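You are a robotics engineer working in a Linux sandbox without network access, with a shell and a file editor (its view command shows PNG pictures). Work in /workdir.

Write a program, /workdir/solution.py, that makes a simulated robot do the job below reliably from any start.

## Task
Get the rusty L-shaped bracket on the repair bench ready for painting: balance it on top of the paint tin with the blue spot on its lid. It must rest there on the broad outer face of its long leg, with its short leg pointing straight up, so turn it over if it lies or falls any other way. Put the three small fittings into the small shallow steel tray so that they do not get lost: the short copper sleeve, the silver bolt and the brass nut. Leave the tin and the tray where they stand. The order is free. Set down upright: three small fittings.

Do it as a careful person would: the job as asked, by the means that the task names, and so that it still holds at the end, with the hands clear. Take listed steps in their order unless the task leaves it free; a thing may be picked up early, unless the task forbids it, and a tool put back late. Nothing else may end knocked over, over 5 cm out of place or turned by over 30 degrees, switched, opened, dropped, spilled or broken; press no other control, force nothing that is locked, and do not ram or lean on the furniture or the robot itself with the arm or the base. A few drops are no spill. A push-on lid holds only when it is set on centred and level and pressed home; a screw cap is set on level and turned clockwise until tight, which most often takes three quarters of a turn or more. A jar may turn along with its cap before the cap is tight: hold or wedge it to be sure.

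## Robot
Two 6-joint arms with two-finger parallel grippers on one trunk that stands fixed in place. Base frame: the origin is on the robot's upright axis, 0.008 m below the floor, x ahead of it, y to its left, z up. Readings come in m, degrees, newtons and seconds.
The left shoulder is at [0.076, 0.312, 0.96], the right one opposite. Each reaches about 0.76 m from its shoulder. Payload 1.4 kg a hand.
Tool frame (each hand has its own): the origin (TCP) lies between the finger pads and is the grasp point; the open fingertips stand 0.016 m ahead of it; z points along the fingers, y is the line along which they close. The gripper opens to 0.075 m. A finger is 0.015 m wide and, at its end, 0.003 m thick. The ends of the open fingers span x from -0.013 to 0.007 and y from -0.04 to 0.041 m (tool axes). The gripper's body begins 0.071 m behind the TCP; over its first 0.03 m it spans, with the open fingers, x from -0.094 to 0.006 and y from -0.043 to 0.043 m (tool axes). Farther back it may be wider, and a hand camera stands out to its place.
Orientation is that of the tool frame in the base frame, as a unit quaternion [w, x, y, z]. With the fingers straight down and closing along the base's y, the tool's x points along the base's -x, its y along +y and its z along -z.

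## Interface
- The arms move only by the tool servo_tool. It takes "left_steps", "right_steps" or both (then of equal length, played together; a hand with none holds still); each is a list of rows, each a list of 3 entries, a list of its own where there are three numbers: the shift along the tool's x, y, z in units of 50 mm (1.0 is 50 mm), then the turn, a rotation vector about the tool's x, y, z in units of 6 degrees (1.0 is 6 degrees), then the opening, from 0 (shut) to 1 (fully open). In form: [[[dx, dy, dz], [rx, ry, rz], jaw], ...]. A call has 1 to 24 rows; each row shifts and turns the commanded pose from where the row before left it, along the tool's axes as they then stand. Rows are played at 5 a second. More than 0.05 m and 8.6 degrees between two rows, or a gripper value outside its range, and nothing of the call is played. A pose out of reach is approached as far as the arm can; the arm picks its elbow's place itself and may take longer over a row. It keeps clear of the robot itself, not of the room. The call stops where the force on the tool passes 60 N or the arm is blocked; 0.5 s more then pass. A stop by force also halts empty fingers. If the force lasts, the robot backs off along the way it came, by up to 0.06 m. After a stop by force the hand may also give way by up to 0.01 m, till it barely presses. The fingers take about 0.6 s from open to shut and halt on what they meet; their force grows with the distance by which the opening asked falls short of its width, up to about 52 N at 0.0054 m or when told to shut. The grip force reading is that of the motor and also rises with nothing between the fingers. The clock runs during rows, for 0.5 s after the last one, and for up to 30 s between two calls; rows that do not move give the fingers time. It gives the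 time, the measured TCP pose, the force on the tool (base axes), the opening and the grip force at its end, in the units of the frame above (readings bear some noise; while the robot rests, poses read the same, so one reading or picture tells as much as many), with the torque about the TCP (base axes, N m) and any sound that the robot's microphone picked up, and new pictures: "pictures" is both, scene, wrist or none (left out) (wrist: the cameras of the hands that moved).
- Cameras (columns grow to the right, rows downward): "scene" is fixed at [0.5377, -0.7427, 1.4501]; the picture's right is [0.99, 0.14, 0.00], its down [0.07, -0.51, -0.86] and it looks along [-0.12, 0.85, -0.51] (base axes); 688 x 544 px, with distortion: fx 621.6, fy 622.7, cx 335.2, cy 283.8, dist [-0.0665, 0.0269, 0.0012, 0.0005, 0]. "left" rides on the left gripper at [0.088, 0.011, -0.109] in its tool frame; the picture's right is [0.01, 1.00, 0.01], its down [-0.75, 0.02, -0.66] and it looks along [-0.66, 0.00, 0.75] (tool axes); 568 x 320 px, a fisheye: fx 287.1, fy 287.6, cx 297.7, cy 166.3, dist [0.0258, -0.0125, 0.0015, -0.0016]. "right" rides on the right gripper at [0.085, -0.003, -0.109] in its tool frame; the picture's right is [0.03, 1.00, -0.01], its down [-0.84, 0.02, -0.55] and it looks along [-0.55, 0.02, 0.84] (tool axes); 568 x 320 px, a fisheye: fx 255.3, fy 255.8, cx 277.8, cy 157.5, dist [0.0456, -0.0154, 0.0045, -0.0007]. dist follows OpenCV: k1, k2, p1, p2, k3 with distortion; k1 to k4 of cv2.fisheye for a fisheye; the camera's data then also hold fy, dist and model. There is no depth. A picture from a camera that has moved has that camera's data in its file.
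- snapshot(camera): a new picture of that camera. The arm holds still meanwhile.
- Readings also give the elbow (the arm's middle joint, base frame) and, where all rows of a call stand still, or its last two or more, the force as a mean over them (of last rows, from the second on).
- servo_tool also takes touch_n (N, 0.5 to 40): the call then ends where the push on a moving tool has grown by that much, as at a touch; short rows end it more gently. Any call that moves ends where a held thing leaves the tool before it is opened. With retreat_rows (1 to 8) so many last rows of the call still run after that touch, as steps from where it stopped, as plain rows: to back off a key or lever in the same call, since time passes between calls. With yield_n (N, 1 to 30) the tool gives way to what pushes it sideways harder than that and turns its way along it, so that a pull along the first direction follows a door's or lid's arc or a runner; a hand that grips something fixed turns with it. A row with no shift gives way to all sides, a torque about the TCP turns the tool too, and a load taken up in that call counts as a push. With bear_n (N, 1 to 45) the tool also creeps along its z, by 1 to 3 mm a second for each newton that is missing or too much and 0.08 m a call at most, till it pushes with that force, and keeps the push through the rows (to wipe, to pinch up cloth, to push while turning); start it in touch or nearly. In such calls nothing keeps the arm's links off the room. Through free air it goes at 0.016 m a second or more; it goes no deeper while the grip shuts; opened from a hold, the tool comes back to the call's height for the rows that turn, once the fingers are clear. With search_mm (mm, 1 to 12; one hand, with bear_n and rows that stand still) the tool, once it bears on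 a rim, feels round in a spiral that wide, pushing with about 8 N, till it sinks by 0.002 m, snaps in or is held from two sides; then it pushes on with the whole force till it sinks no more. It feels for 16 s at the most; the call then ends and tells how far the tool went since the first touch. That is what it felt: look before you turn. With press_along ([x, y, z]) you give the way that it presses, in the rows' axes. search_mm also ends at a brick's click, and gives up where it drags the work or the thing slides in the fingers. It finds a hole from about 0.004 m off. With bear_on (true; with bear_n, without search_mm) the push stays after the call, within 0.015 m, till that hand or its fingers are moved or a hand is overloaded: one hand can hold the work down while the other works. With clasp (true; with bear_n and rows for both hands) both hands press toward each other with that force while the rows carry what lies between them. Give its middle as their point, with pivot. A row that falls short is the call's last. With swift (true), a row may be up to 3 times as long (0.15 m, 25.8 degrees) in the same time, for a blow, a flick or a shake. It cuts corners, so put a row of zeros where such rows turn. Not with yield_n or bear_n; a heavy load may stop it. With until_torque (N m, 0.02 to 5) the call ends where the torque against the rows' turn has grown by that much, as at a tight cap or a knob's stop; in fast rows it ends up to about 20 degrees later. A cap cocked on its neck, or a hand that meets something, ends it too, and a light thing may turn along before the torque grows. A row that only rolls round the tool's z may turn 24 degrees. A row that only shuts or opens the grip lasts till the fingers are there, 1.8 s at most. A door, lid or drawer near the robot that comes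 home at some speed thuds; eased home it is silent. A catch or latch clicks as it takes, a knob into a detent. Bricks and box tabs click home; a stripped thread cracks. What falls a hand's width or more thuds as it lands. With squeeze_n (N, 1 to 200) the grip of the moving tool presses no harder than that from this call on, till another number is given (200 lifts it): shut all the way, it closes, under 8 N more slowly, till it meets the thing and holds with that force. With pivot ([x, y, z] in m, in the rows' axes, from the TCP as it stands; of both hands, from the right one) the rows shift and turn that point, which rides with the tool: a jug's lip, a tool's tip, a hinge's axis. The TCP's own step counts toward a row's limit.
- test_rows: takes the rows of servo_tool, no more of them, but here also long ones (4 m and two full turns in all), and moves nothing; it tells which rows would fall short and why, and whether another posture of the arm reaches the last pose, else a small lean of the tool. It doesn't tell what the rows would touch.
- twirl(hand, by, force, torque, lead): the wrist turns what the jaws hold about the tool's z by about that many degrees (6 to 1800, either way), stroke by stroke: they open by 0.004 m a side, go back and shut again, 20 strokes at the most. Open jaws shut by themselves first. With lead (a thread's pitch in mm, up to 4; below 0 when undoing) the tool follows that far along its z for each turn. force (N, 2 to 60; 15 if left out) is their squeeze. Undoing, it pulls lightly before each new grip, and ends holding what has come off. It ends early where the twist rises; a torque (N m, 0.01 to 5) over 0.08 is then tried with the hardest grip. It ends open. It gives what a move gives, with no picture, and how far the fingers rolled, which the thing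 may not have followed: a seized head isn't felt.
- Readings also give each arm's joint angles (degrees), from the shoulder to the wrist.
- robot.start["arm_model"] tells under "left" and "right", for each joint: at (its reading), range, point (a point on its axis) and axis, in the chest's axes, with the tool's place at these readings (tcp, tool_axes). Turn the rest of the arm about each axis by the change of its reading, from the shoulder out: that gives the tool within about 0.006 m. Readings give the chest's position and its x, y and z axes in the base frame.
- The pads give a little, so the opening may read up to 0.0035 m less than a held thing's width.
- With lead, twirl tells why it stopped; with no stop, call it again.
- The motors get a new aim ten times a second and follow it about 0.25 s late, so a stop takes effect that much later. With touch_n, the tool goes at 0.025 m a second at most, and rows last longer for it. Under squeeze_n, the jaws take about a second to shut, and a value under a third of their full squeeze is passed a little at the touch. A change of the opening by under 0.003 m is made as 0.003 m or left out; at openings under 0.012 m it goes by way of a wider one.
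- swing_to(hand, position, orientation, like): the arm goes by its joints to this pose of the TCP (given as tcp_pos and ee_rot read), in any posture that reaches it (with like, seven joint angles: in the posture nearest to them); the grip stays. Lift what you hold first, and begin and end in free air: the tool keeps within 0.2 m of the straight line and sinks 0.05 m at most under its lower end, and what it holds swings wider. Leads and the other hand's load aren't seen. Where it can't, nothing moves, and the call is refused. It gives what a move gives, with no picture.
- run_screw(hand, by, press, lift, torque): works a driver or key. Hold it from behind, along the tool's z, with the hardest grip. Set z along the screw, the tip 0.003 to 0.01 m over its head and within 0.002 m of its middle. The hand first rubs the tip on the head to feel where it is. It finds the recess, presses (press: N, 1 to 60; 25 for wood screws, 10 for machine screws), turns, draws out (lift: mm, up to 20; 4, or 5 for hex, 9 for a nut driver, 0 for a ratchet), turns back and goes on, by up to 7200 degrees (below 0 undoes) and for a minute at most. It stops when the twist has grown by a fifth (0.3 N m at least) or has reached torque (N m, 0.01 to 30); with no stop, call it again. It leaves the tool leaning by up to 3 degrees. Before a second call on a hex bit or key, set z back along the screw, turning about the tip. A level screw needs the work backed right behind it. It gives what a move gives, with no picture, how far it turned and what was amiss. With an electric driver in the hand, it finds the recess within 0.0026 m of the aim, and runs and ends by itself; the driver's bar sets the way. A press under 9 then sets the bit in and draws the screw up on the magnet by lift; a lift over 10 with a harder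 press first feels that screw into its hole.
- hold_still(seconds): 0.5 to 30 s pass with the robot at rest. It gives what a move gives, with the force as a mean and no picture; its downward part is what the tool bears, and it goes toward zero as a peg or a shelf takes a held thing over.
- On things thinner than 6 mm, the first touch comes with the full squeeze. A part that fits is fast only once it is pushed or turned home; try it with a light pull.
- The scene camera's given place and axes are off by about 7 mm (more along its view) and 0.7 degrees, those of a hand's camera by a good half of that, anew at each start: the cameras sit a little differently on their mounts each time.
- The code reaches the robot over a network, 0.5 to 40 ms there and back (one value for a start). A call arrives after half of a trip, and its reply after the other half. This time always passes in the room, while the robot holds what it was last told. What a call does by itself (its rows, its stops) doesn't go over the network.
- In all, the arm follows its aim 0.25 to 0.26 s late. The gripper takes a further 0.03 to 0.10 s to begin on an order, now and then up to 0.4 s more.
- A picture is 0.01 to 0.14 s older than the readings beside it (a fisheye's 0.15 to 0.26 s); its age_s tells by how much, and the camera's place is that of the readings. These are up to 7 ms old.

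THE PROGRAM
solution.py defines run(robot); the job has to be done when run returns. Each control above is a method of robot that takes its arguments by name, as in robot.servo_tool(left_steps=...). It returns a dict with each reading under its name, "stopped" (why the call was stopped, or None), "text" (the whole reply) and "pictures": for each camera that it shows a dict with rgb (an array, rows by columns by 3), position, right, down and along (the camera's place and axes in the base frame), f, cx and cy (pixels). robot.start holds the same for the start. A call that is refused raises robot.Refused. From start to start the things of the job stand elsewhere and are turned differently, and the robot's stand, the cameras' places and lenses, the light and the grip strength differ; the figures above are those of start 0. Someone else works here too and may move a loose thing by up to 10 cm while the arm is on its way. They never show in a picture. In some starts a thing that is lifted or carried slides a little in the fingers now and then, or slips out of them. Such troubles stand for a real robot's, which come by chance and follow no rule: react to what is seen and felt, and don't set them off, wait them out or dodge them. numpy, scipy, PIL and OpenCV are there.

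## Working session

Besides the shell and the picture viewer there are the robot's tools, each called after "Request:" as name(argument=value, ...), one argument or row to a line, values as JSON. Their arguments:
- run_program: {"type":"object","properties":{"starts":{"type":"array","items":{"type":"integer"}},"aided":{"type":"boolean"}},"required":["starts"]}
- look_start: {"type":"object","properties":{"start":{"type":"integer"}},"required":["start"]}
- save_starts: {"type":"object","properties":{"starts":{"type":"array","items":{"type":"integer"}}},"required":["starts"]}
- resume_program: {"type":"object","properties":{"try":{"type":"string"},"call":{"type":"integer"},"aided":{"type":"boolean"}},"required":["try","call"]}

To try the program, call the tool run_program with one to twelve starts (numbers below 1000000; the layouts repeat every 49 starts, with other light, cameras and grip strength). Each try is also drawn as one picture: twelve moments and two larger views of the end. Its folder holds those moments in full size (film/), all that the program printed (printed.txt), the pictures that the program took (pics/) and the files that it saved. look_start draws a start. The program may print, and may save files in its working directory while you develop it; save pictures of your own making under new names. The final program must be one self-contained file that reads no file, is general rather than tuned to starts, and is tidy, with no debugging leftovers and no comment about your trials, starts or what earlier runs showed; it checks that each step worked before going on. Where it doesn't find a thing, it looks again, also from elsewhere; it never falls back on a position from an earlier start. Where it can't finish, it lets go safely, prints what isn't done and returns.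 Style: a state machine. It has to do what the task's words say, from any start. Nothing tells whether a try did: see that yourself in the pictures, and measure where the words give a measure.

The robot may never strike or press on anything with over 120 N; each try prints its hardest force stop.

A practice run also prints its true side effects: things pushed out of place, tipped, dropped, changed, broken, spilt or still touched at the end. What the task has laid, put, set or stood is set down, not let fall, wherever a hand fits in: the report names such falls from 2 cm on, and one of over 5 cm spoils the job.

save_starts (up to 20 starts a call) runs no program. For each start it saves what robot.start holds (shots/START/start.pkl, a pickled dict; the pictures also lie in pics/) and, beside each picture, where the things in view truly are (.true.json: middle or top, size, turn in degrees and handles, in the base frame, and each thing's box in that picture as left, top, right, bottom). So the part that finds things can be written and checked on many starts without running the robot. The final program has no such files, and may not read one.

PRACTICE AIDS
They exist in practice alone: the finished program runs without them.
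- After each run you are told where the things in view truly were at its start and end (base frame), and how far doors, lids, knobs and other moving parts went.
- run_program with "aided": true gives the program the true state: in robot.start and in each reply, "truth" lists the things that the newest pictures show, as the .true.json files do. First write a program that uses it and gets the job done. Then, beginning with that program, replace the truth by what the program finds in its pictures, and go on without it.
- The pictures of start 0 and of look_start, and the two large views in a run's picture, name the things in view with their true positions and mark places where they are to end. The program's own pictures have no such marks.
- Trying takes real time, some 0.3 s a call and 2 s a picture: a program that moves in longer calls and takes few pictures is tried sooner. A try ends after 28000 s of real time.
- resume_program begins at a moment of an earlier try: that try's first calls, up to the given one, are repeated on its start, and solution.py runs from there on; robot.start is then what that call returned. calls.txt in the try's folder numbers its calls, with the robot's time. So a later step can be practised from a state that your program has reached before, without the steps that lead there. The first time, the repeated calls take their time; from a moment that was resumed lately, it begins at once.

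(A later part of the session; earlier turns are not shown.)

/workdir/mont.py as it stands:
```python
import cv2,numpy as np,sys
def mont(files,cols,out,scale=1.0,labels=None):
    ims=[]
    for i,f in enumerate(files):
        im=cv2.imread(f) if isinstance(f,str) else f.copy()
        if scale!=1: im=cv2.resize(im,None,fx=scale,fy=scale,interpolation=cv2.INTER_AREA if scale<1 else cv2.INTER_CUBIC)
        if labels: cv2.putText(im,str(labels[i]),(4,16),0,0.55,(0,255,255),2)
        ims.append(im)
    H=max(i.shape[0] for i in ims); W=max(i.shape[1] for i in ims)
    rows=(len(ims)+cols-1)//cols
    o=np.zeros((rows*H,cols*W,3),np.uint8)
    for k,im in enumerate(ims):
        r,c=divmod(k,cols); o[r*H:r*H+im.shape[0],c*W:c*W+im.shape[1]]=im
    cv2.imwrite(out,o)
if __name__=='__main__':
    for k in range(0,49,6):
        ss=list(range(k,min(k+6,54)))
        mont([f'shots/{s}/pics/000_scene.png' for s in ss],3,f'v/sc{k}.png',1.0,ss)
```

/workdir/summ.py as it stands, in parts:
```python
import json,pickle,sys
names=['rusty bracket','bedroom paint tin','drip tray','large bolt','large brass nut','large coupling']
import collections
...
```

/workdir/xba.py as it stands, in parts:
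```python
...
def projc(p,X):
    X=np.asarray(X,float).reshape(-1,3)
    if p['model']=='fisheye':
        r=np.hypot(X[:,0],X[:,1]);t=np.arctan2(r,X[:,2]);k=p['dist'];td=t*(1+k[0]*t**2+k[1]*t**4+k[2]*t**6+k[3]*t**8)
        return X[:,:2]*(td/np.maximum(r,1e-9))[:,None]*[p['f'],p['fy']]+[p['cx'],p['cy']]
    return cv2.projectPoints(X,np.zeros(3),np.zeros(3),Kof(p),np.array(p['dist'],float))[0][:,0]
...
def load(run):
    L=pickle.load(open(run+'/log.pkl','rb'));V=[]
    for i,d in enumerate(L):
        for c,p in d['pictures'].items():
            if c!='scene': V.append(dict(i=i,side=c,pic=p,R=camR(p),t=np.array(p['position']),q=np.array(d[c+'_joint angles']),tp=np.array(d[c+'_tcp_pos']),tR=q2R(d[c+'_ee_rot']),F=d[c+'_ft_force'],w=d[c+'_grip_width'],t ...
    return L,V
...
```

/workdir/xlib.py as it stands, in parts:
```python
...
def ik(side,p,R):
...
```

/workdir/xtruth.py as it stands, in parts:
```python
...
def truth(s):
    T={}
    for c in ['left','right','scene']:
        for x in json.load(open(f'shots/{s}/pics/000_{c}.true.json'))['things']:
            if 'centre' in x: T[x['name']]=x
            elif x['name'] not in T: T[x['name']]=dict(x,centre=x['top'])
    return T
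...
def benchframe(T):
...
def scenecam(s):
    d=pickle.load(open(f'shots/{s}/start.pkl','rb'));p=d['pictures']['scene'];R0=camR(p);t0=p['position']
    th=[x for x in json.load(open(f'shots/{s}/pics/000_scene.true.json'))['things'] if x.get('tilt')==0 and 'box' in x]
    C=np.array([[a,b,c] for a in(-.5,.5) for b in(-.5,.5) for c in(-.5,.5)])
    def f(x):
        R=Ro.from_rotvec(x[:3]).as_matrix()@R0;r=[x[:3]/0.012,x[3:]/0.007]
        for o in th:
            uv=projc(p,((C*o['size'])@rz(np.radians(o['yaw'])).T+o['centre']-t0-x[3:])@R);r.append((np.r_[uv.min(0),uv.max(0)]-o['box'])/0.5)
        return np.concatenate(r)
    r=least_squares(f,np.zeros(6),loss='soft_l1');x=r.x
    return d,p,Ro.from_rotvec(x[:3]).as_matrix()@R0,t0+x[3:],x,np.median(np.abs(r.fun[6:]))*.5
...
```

View /workdir/v/a.png

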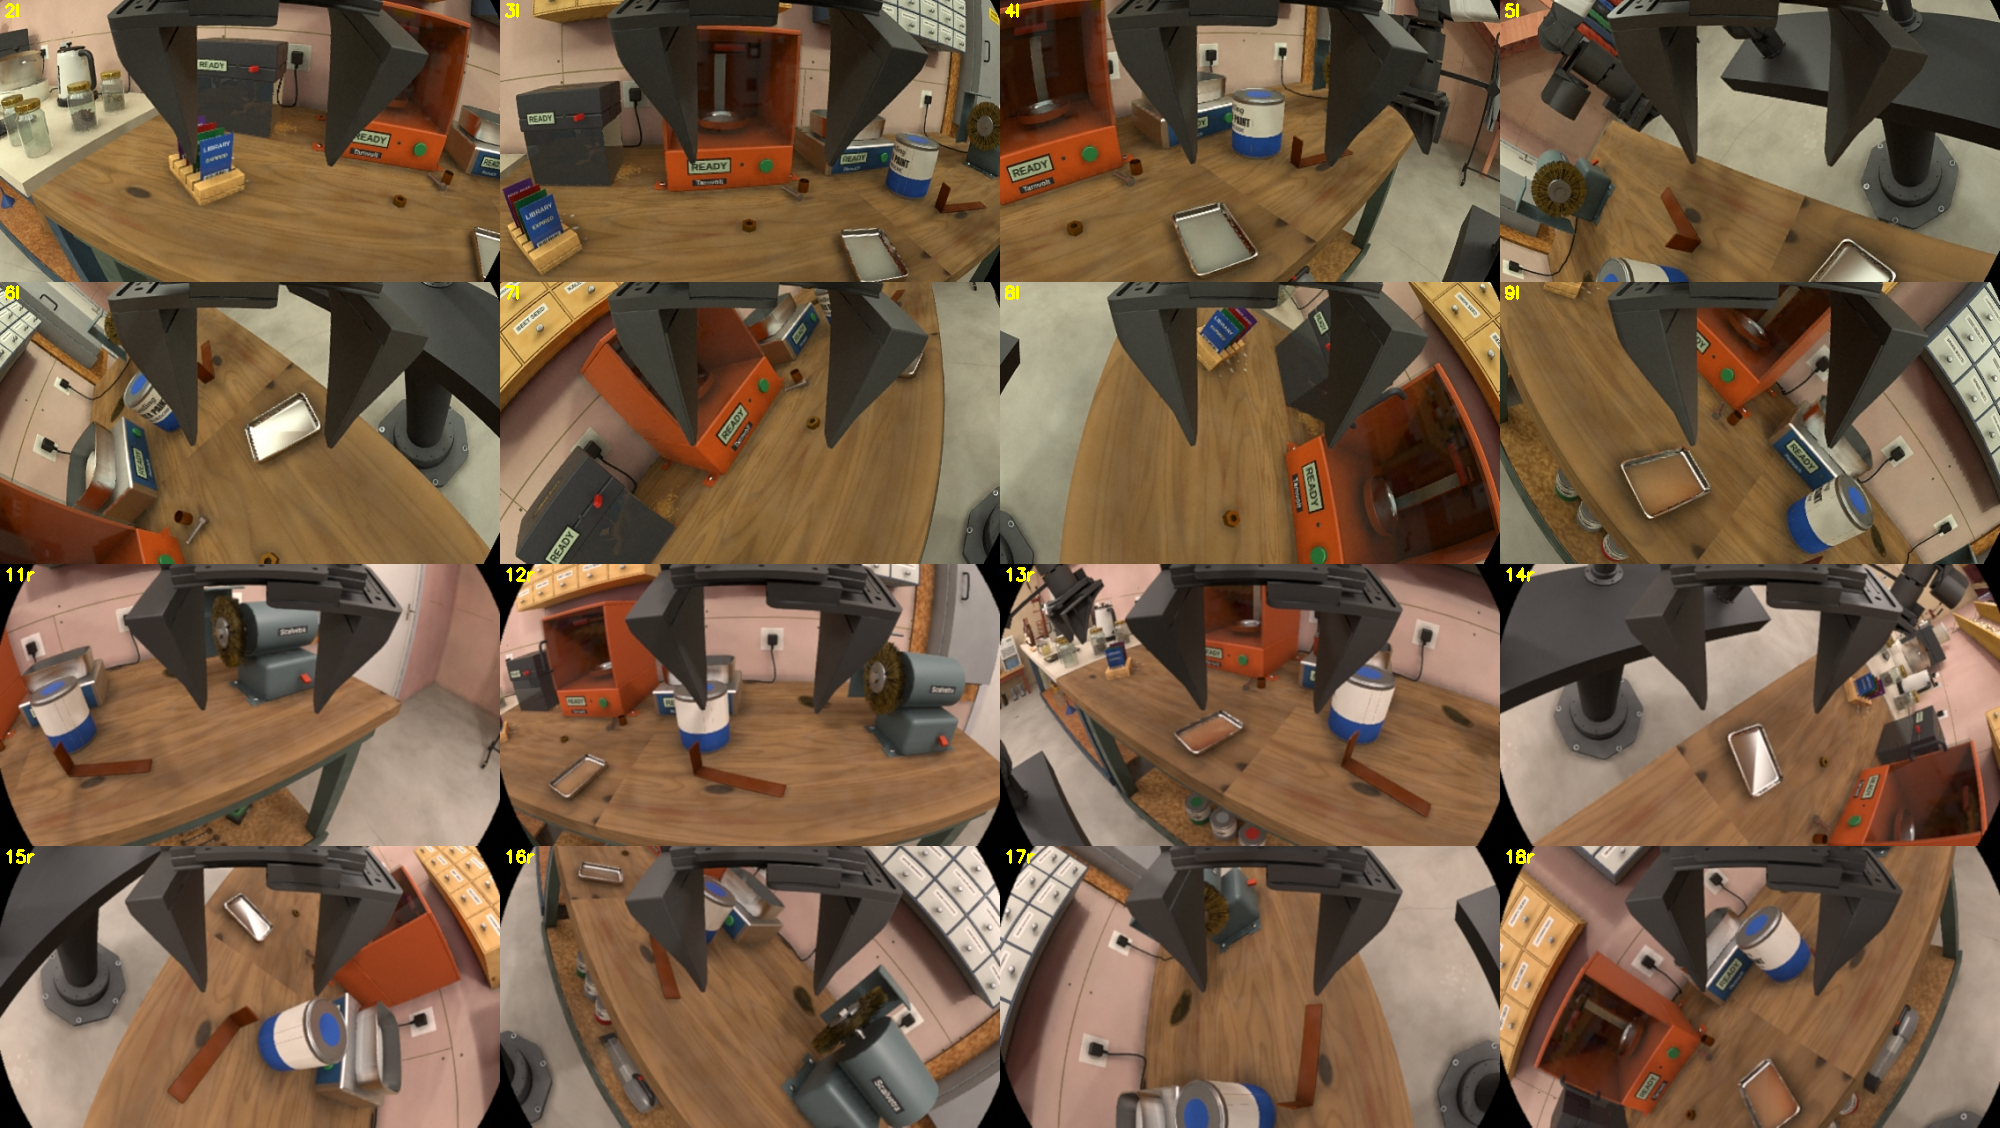

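```bash
cd /workdir; cat > t0.py <<'E'
from xtruth import *
np.set_printoptions(suppress=True,precision=3,linewidth=170)
for s in (0,49,1,50,8,57):
    T=truth(s);print(s,[(k[:9],T[k]['centre'],T[k]['yaw']) for k in ('rusty bracket','large bolt','card stand') if k in T])
d=pickle.load(open('shots/0/start.pkl','rb'));print({k:v for k,v in d['pictures']['left'].items() if k!='rgb'})
A=[]
for s in range(49):
    T=truth(s);b=benchframe(T)
    if b is None: print(s,'none');continue
    r=b[1].T@(-b[0]);dd=min([np.linalg.norm(np.subtract(T[k]['centre'],T['card stand']['centre'])[:2]) for k in ('large bolt','large brass nut','large coupling','drip tray') if k in T]) if 'card stand' in T else 9
    tr=[np.hypot(T['drip tray']['centre'][0]-.06,T['drip tray']['centre'][1]-y) for y in (.3,-.3)] if 'drip tray' in T else [0,0]
    A.append([s,*r[:2],np.degrees(np.arctan2(b[1][1,0],b[1][0,0])),dd,*tr])
A=np.array(A);print(A.min(0),A.max(0));print(np.sort(A[:,2]));print(np.sort(A[:,4]));print(np.sort(A[:,5]));print(np.sort(A[:,6]))
print(set((pickle.load(open(f'shots/{s}/start.pkl','rb'))['pictures'][c]['rgb'].shape,pickle.load(open(f'shots/{s}/start.pkl','rb'))['pictures'][c]['model']) for s in range(60) for c in ('left','right','scene')))
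E
python t0.py
```

```text
0 [('rusty bra', [0.501, -0.231, 0.938], -104.0), ('large bol', [0.654, 0.139, 0.914], 21.0), ('card stan', [0.501, 0.569, 0.923], -31.0)]
49 [('rusty bra', [0.501, -0.231, 0.938], -104.0), ('large bol', [0.654, 0.139, 0.914], 21.0), ('card stan', [0.501, 0.569, 0.923], -31.0)]
1 [('rusty bra', [0.441, -0.149, 0.923], -72.0), ('large bol', [0.481, 0.437, 0.899], 141.0), ('card stan', [0.568, 0.595, 0.908], -146.0)]
50 [('rusty bra', [0.441, -0.149, 0.923], -72.0), ('large bol', [0.481, 0.437, 0.899], 141.0), ('card stan', [0.568, 0.595, 0.908], -146.0)]
8 [('rusty bra', [0.054, -0.798, 0.935], 82.0), ('large bol', [0.447, -0.631, 0.911], -157.0), ('card stan', [0.689, -0.284, 0.92], -94.0)]
57 [('rusty bra', [0.054, -0.798, 0.935], 82.0), ('large bol', [0.447, -0.631, 0.911], -157.0), ('card stan', [0.689, -0.284, 0.92], -94.0)]
{'position': array([0.148, 0.471, 1.145]), 'right': array([-0.019,  1.   , -0.003]), 'down': array([0.75 , 0.016, 0.662]), 'along': array([ 0.662,  0.011, -0.75 ]), 'f': 287.1, 'cx': 297.7, 'cy': 166.3, 'fy': 287.6, 'dist': array([ 0.026, -0.013,  0.002, -0.002]), 'model': 'fisheye', 'age_s': 0.217}
8 none
11 none
19 none
22 none
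27 none
36 none
45 none
[ 0.    -0.804 -0.338 -7.21   0.136  0.338  0.367] [48.    -0.667  0.091  6.911  9.     0.701  0.722]
[-0.338 -0.3   -0.298 -0.28  -0.259 -0.253 -0.215 -0.214 -0.214 -0.179 -0.177 -0.177 -0.176 -0.175 -0.174 -0.154 -0.153 -0.152 -0.152 -0.144 -0.137 -0.134 -0.133 -0.129
 -0.125 -0.123 -0.121 -0.119 -0.111 -0.105 -0.096 -0.096 -0.092 -0.089 -0.085 -0.083 -0.078 -0.03   0.032  0.059  0.078  0.091]
[0.136 0.148 0.159 0.182 0.183 0.184 0.192 0.193 0.201 0.205 0.215 0.216 0.218 0.227 0.243 0.252 0.262 0.263 0.299 0.334 0.342 0.344 0.361 0.361 0.362 0.367 0.377 0.385
 0.401 0.401 0.44  0.452 0.46  0.461 0.482 0.489 0.503 0.529 0.531 9.    9.    9.   ]
[0.338 0.376 0.386 0.387 0.393 0.401 0.409 0.41  0.411 0.421 0.432 0.432 0.434 0.434 0.446 0.448 0.449 0.449 0.454 0.466 0.466 0.467 0.471 0.473 0.475 0.479 0.483 0.483
 0.484 0.486 0.487 0.5   0.5   0.516 0.519 0.528 0.537 0.601 0.606 0.606 0.621 0.701]
[0.367 0.397 0.399 0.42  0.466 0.467 0.474 0.478 0.482 0.484 0.486 0.492 0.493 0.508 0.512 0.515 0.519 0.528 0.543 0.545 0.557 0.562 0.564 0.565 0.58  0.581 0.582 0.593
 0.616 0.617 0.617 0.618 0.619 0.629 0.636 0.646 0.666 0.679 0.683 0.687 0.687 0.722]
{((320, 568, 3), 'fisheye'), ((544, 688, 3), 'radial')}
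```

```bash
cd /workdir; cat > t0.py <<'E'
from xlib import *
np.set_printoptions(suppress=True,precision=1,linewidth=170)
L=pickle.load(open('runs/005_start0/log.pkl','rb'))
prev={}
for d in L[1:]:
    s=d['side'];q=np.array(d[s+'_joint angles']);c=ik(s,d['cp'],d['cR'])
    if c is None: continue
    i=[0,1,3,4,5,6]
    print(d['tag'][:6].ljust(6),s[0],q[i],'mv',(c-prev.get(s,c))[i],'err',(q-c)[i],(np.array(d[s+'_tcp_pos'])-d['cp'])*1000,d[s+'_ft_force']);prev[s]=c
E
python t0.py | head -60
```

```text
up     r [-0.1  4.1 97.1 79.1 89.7 -0.4] mv [0. 0. 0. 0. 0. 0.] err [-0.2  0.3  1.  -0.8  0.  -0. ] [-0.8 -0.7 -5.4] [1.8, 0.8, -0.6]
v      l [ 0.   2.5 74.9 77.7 90.  -0.1] mv [0. 0. 0. 0. 0. 0.] err [ 0.  -0.2  0.4 -0.1  0.  -0.1] [-1.   0.3 -1.1] [-2.9, 0.6, -3.4]
v      l [18.9  6.6 70.  79.4 97.5 17.1] mv [19.1  4.2 -4.8  1.8  7.9 17.4] err [-0.2 -0.4  0.3 -0.2 -0.4 -0.3] [-1.  -0.2  0.5] [-3.4, 1.9, -3.8]
v      l [27.4 32.3 38.8 83.4 93.3  7.1] mv [  8.6  26.2 -31.5   4.3  -4.7 -10.4] err [-0.3 -0.8  0.6 -0.5  0.1  0.1] [0.3 2.2 3.7] [-5.8, 3.8, -4.5]
v      l [14.1 30.  46.1 75.5 96.9 12. ] mv [-13.5  -3.7   7.6  -8.3   3.8   5.4] err [-0.1  0.6  0.4 -0.1 -0.2 -0.4] [ 0.7  0.7 -6.2] [6.2, -0.3, 3.0]
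v      l [-0.2 25.8 52.4 72.6 90.5  0.3] mv [-14.2  -4.5   7.1  -3.3  -7.1 -12.4] err [-0.2  0.9 -0.4  0.3  0.5  0.3] [ 1.   2.9 -4.5] [4.8, -0.1, 3.5]
v      l [11.6 25.5 58.8 50.8 90.9  0.9] mv [ 11.6   0.3   6.7 -22.    1.1   1.1] err [ 0.   0.2 -0.6  0.5 -0.2 -0.2] [-0.4 -0.6  1.4] [2.0, -1.0, 2.0]
v      l [17.  -5.3 90.3 49.8 94.7  4.8] mv [  5.6 -30.5  31.5  -0.7   4.    4. ] err [-0.2 -0.  -0.6  0.2 -0.4 -0.3] [0.4 0.1 3.1] [1.2, 0.0, 2.3]
v      l [ 19.5  17.6  62.5  74.8  94.3 -35.9] mv [  2.6  23.4 -28.7  25.4  -1.  -41.2] err [-0.3 -0.6  0.3 -0.2  0.2  0.2] [-0.9  2.5  2.2] [-4.8, 2.5, -3.6]
v      l [10.  17.1 64.3 74.1 90.1 44.5] mv [-9.8 -1.5  2.1 -0.9 -4.1 81.1] err [ 0.1  0.4  0.1 -0.   0.1 -0.4] [ 0.5  0.2 -3.4] [2.6, 0.4, 0.8]
v      l [ 24.2  -3.1  90.7  53.9  99.  -98.8] mv [  14.4  -20.2   26.6  -20.5    9.2 -143.9] err [-0.1  0.5 -0.1  0.3 -0.1  0.2] [ 0.5  0.  -2.6] [2.1, -0.7, 1.6]
v      l [  8.   -5.1  92.4  53.1  88.8 108. ] mv [-16.4  -2.1   2.1  -0.8 -10.5 207.3] err [ 0.1  0.6 -0.5  0.3  0.2 -0.4] [ 1.  -0.8 -2. ] [3.0, -1.5, 1.7]
v      l [ 8.4 12.1 70.1 67.4 89.1 -0.9] mv [   0.7   18.4  -23.4   15.     0.7 -109.6] err [-0.2 -0.6  0.5 -0.4 -0.2  0.3] [-1.1  0.6  0.8] [-2.9, 1.4, -2.7]
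v      l [ 7.6 19.5 78.2 51.6 89.  -1.9] mv [ -1.1   7.5   9.  -16.4  -0.5  -0.9] err [ 0.1 -0.6 -0.4  0.3  0.2  0.3] [-0.2 -0.2  6.6] [-0.8, 0.3, 1.8]
v      l [ 6.9 24.  80.5 40.4 88.4 -2.5] mv [ -0.8   4.5   2.4 -11.8  -0.6  -0.5] err [ 0.2 -0.6 -0.4  0.9  0.3  0.2] [-2.1 -0.7  5.5] [-1.7, 0.0, 0.4]
v      l [15.3 33.8 69.  32.4 90.1  0.2] mv [  8.9   9.9 -12.4  -7.5   2.3   3.1] err [-0.3 -0.7  0.5  0.4 -0.3 -0.2] [-2.7  2.7  1.8] [-5.4, 1.8, -1.5]
v      l [28.3 18.4 86.1 45.3 89.2 -1.3] mv [ 13.2 -16.9  18.   13.9  -1.   -1.5] err [-0.5  0.8 -0.4 -0.6 -0.2 -0.3] [ 5.   1.3 -2.7] [3.7, -0.7, 1.4]
v      l [-4.2 18.5 89.6 42.  88.1 -3.4] mv [-33.1   1.8   2.2  -3.9  -1.6  -2.7] err [ 0.1 -0.9  0.9 -0.   0.3  0.4] [-4.2 -1.1  1.1] [-4.5, -0.3, -2.1]
dn     l [-4.2 18.7 90.4 40.2 88.1 -3.4] mv [ 0.   0.2  2.  -2.2  0.   0. ] err [ 0.1 -0.9 -0.3  0.4  0.3  0.4] [-0.4 -0.7  7.9] [0.0, -0.4, 2.2]
dn     l [-4.2 19.  91.2 39.4 88.1 -3.4] mv [ 0.   0.1  0.6 -0.7  0.   0. ] err [ 0.1 -0.7 -0.   0.2  0.3  0.4] [-0.7 -0.8  4.7] [-1.6, -0.8, 0.1]
dn     l [-4.2 19.2 91.2 39.1 88.1 -3.4] mv [ 0.   0.1  0.6 -0.7  0.   0. ] err [ 0.1 -0.6 -0.6  0.6  0.3  0.4] [ 0.6 -0.8  6.7] [-0.3, -0.4, 1.6]
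dn     l [-4.2 19.2 92.  38.4 88.1 -3.4] mv [ 0.   0.1  0.6 -0.7  0.   0. ] err [ 0.1 -0.7 -0.4  0.6  0.3  0.4] [-0.3 -0.5  5.9] [-0.7, -0.9, 2.2]
dn     l [-4.2 19.3 92.6 37.5 88.1 -3.5] mv [ 0.   0.1  0.6 -0.7  0.   0. ] err [ 0.1 -0.7 -0.3  0.3  0.3  0.3] [ 0.1 -0.3  5.9] [-0.4, -0.2, 1.9]
dn     l [-4.2 19.3 93.2 37.  88.1 -3.4] mv [ 0.   0.1  0.5 -0.7  0.   0. ] err [ 0.1 -0.8 -0.3  0.5  0.3  0.4] [-0.1 -0.4  6.4] [-1.0, -1.4, 0.8]
dn     l [-4.2 19.5 93.8 36.3 88.1 -3.4] mv [ 0.   0.1  0.5 -0.6  0.   0. ] err [ 0.1 -0.7 -0.2  0.4  0.3  0.4] [-0.1 -0.6  5.5] [-0.1, -0.9, 1.7]
dn     l [-4.3 19.7 94.1 35.8 88.1 -3.5] mv [ 0.   0.1  0.5 -0.6  0.   0. ] err [ 0.  -0.6 -0.4  0.6  0.3  0.3] [0.3 0.2 6.1] [0.1, -1.5, 1.1]
dn     l [-4.4 19.9 94.5 35.1 88.1 -3.5] mv [ 0.   0.1  0.5 -0.6  0.   0. ] err [-0.1 -0.5 -0.5  0.5  0.3  0.3] [0.6 0.8 6.3] [-1.3, -1.4, 1.8]
dn     l [-4.3 20.2 95.1 34.4 88.1 -3.5] mv [ 0.   0.1  0.5 -0.6  0.   0. ] err [ 0.  -0.4 -0.4  0.5  0.3  0.3] [0.7 0.7 5. ] [-0.6, -0.9, 1.4]
dn     l [-4.3 20.3 95.5 33.8 88.1 -3.5] mv [ 0.   0.1  0.5 -0.6  0.   0. ] err [ 0.  -0.4 -0.5  0.5  0.3  0.3] [1.3 0.7 6.1] [0.5, 0.3, 3.3]
dn     l [-4.3 20.3 95.5 33.7 88.1 -3.5] mv [ 0.   0.2  0.5 -0.6  0.   0. ] err [ 0.  -0.6 -1.   1.   0.3  0.3] [1.4 0.8 9. ] [1.7, 0.0, 5.9]
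dn     l [-4.3 20.3 95.5 33.7 88.1 -3.5] mv [ 0.   0.2  0.5 -0.6  0.   0. ] err [ 0.  -0.7 -1.5  1.7  0.3  0.3] [ 1.4  0.8 11.8] [2.4, 0.0, 7.6]
dn     l [-4.3 20.2 95.7 33.4 88.1 -3.5] mv [ 0.   0.2  0.5 -0.6  0.   0. ] err [ 0.  -1.  -1.8  2.   0.3  0.3] [ 1.4  0.8 14.7] [1.9, 0.0, 8.8]
dn     l [-4.4 20.1 96.  33.1 88.  -3.5] mv [ 0.   0.2  0.5 -0.6  0.   0. ] err [-0.1 -1.3 -2.   2.4  0.2  0.3] [ 1.4  0.5 17.3] [0.9, 0.1, 9.4]
zero   l [-4.4 20.1 96.  33.1 88.  -3.5] mv [0. 0. 0. 0. 0. 0.] err [-0.1 -1.3 -2.   2.4  0.2  0.3] [ 1.4  0.5 17.3] [1.4, 0.7, 9.1]
up     l [-4.3 20.  87.5 43.3 88.  -3.5] mv [  0.   -2.1 -11.   13.1   0.    0. ] err [ 0.   0.7  0.5 -0.5  0.2  0.3] [-0.3 -0.3 -7.5] [-2.0, -0.5, -1.9]
v      l [ -0.4  14.4 104.7  -9.2  89.4  -0.3] mv [  4.3  -4.5  18.5 -54.1   2.2   3.8] err [-0.4 -0.4 -0.8  1.1 -0.6 -0.3] [-0.1  2.2  5.8] [1.7, 0.8, 1.5]
dncam  l [ -0.1  14.9 106.9 -12.1  90.   -0.3] mv [ 0.   0.7  1.5 -2.2  0.   0. ] err [-0.1 -0.6 -0.1  0.4  0.  -0.3] [-1.1  1.3  5.2] [-2.5, 0.7, 0.1]
dncam  l [ -0.1  15.2 107.3 -13.   90.1  -0.2] mv [ 0.   0.4  0.7 -1.1  0.   0. ] err [-0.1 -0.6 -0.5  0.6  0.1 -0.2] [0.1 1.  7.1] [-0.6, 1.0, 2.3]
dncam  l [ -0.1  15.7 108.1 -14.1  90.1  -0.2] mv [ 0.   0.4  0.7 -1.1  0.   0. ] err [-0.1 -0.5 -0.4  0.6  0.1 -0.2] [0.1 1.1 6.2] [-0.5, 1.0, 1.5]
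dncam  l [ -0.1  15.8 109.  -15.3  90.1  -0.2] mv [ 0.   0.4  0.7 -1.1  0.   0. ] err [-0.1 -0.8 -0.2  0.5  0.1 -0.2] [-0.7  1.   6.9] [-0.6, 1.2, 2.5]
dncam  l [ -0.1  16.4 109.5 -16.3  90.1  -0.2] mv [ 0.   0.4  0.7 -1.1  0.   0. ] err [-0.1 -0.6 -0.3  0.6  0.1 -0.2] [-0.3  1.   6.1] [0.2, 0.0, 1.1]
dncam  l [ -0.1  16.9 110.1 -17.5  90.1  -0.2] mv [ 0.   0.4  0.7 -1.1  0.   0. ] err [-0.1 -0.5 -0.4  0.4  0.1 -0.2] [0.4 0.9 6.3] [0.4, 0.3, 1.5]
dncam  l [ -0.1  17.3 111.  -18.6  90.1  -0.2] mv [ 0.   0.5  0.6 -1.1  0.   0. ] err [-0.1 -0.6 -0.1  0.4  0.1 -0.2] [-0.4  0.8  5.2] [0.4, 0.3, 2.1]
dncam  l [  0.   17.7 111.7 -19.7  90.2  -0.2] mv [ 0.   0.5  0.6 -1.1  0.   0. ] err [ 0.  -0.7 -0.   0.4  0.2 -0.2] [-1.   0.6  5.3] [-0.5, 0.4, 2.7]
dncam  l [  0.   18.1 112.3 -20.8  90.2  -0.2] mv [ 0.   0.5  0.6 -1.1  0.   0. ] err [ 0.  -0.8 -0.   0.4  0.2 -0.2] [-1.1  0.5  5.9] [0.1, 0.6, 2.0]
dncam  l [  0.   18.7 112.6 -21.7  90.2  -0.2] mv [ 0.   0.5  0.6 -1.1  0.   0. ] err [ 0.  -0.7 -0.3  0.6  0.2 -0.2] [0.1 0.5 7. ] [0.2, 0.8, 1.4]
dncam  l [  0.   19.2 113.2 -22.9  90.2  -0.2] mv [ 0.   0.5  0.5 -1.1  0.   0. ] err [ 0.  -0.7 -0.3  0.5  0.2 -0.2] [0.1 0.7 6.6] [0.6, -0.4, 2.5]
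dncam  l [  0.   19.6 113.4 -23.5  90.2  -0.2] mv [ 0.   0.6  0.5 -1.1  0.   0. ] err [ 0.  -0.9 -0.6  1.   0.2 -0.2] [0.6 0.9 9.4] [0.2, 0.0, 4.0]
dncam  l [  0.   19.6 113.5 -23.7  90.2  -0.2] mv [ 0.   0.6  0.5 -1.1  0.   0. ] err [ 0.  -1.4 -1.   1.8  0.2 -0.2] [ 0.7  1.  14.2] [-0.7, 0.2, 7.8]
dncam  l [  0.   19.6 113.6 -24.   90.2  -0.2] mv [ 0.   0.6  0.5 -1.1  0.   0. ] err [ 0.  -2.  -1.4  2.6  0.2 -0.2] [ 0.7  1.3 19.2] [-1.4, -0.7, 11.1]
dncam  l [  0.   19.6 113.7 -24.3  90.3  -0.2] mv [ 0.   0.6  0.5 -1.1  0.   0. ] err [ 0.  -2.6 -1.7  3.4  0.3 -0.2] [ 0.6  1.2 24.3] [-2.1, -1.3, 13.5]
zero   l [  0.   19.6 113.7 -24.3  90.3  -0.2] mv [0. 0. 0. 0. 0. 0.] err [ 0.  -2.6 -1.7  3.4  0.3 -0.2] [ 0.6  1.2 24.3] [-2.8, 0.1, 12.7]
up     l [  0.   15.5 105.8 -10.9  90.3  -0.2] mv [  0.   -7.5 -10.   17.4   0.    0. ] err [ 0.   0.7  0.3 -0.6  0.3 -0.2] [ 0.7  1.3 -6.2] [1.8, 0.3, -2.3]
park   l [-27.  -10.8  83.2  80.7  77.2 -23.9] mv [-27.2 -25.6 -22.6  91.  -13.2 -24. ] err [ 0.2 -0.   0.4 -0.   0.4  0.1] [-0.9  0.  -1.9] [0.1, 0.1, -1.5]
v      r [ 0.   3.1 75.1 77.7 89.9 -0.1] mv [ -0.1  -1.  -21.6  -2.1   0.3   0.4] err [ 0.   0.4  0.6 -0.1 -0.1 -0.1] [-0.5  0.2 -4.8] [0.2, 0.8, -2.1]
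v      r [18.9  6.7 70.1 79.3 97.7 17.2] mv [19.1  4.2 -4.8  1.8  7.9 17.4] err [-0.2 -0.3  0.4 -0.3 -0.2 -0.2] [-0.5 -0.7  0. ] [-1.2, -2.2, -0.9]
v      r [27.6 32.9 37.7 84.  93.5  7.3] mv [  8.6  26.2 -31.5   4.3  -4.7 -10.4] err [-0.1 -0.2 -0.5  0.1  0.3  0.3] [ 0.4 -0.7  3.3] [-1.5, 0.2, -0.9]
v      r [14.  30.2 45.4 76.1 97.1 12.3] mv [-13.5  -3.7   7.6  -8.3   3.8   5.4] err [-0.2  0.8 -0.3  0.5  0.  -0.1] [ 0.4 -1.5 -4.5] [5.8, 1.2, 3.2]
v      r [-0.2 25.9 52.3 72.7 90.3  0.5] mv [-14.2  -4.5   7.1  -3.3  -7.1 -12.4] err [-0.2  1.  -0.5  0.4  0.3  0.5] [ 1.2 -1.6 -5. ] [5.1, 0.4, 3.8]
v      r [11.7 25.7 59.3 50.7 91.   0.9] mv [ 11.6   0.3   6.7 -22.    1.1   1.1] err [ 0.1  0.4 -0.1  0.4 -0.1 -0.2] [-0.2  1.  -3.7] [3.4, 1.1, 2.7]
```

```bash
cd /workdir; cat > t0.py <<'E'
from xba import *
from mont import mont
ims=[]
for r in ('006_start0','006_start2','006_start5','006_start8'):
    L,V=load('runs/'+r)
    for s in ('left','right'):
        W=[v for v in V if v['side']==s];m=np.median([v['pic']['rgb'] for v in W],0).astype(np.uint8);v=W[0]
        for y in (.0375,-.0375):
            X=v['tp']+np.array([[.007,y,.016],[-.006,y,.016],[.007,y,0],[-.019,y,0],[.007,y*1.08,.016]])@v['tR'].T;uv=projc(v['pic'],(X-v['t'])@v['R'])
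            c=uv[0].round().astype(int);im=cv2.resize(m[c[1]-16:c[1]+24,c[0]-20:c[0]+20,::-1],None,fx=5,fy=5,interpolation=cv2.INTER_CUBIC)
            im=(255*(im/255.)**.6).astype(np.uint8)
            for p in uv: cv2.circle(im,tuple(((p-c+[20,16]+.5)*5).astype(int).tolist()),2,(0,0,255),-1)
            ims.append(im)
mont(ims,8,'v/a.png')
E
python t0.py
```

```text
(no output)
```

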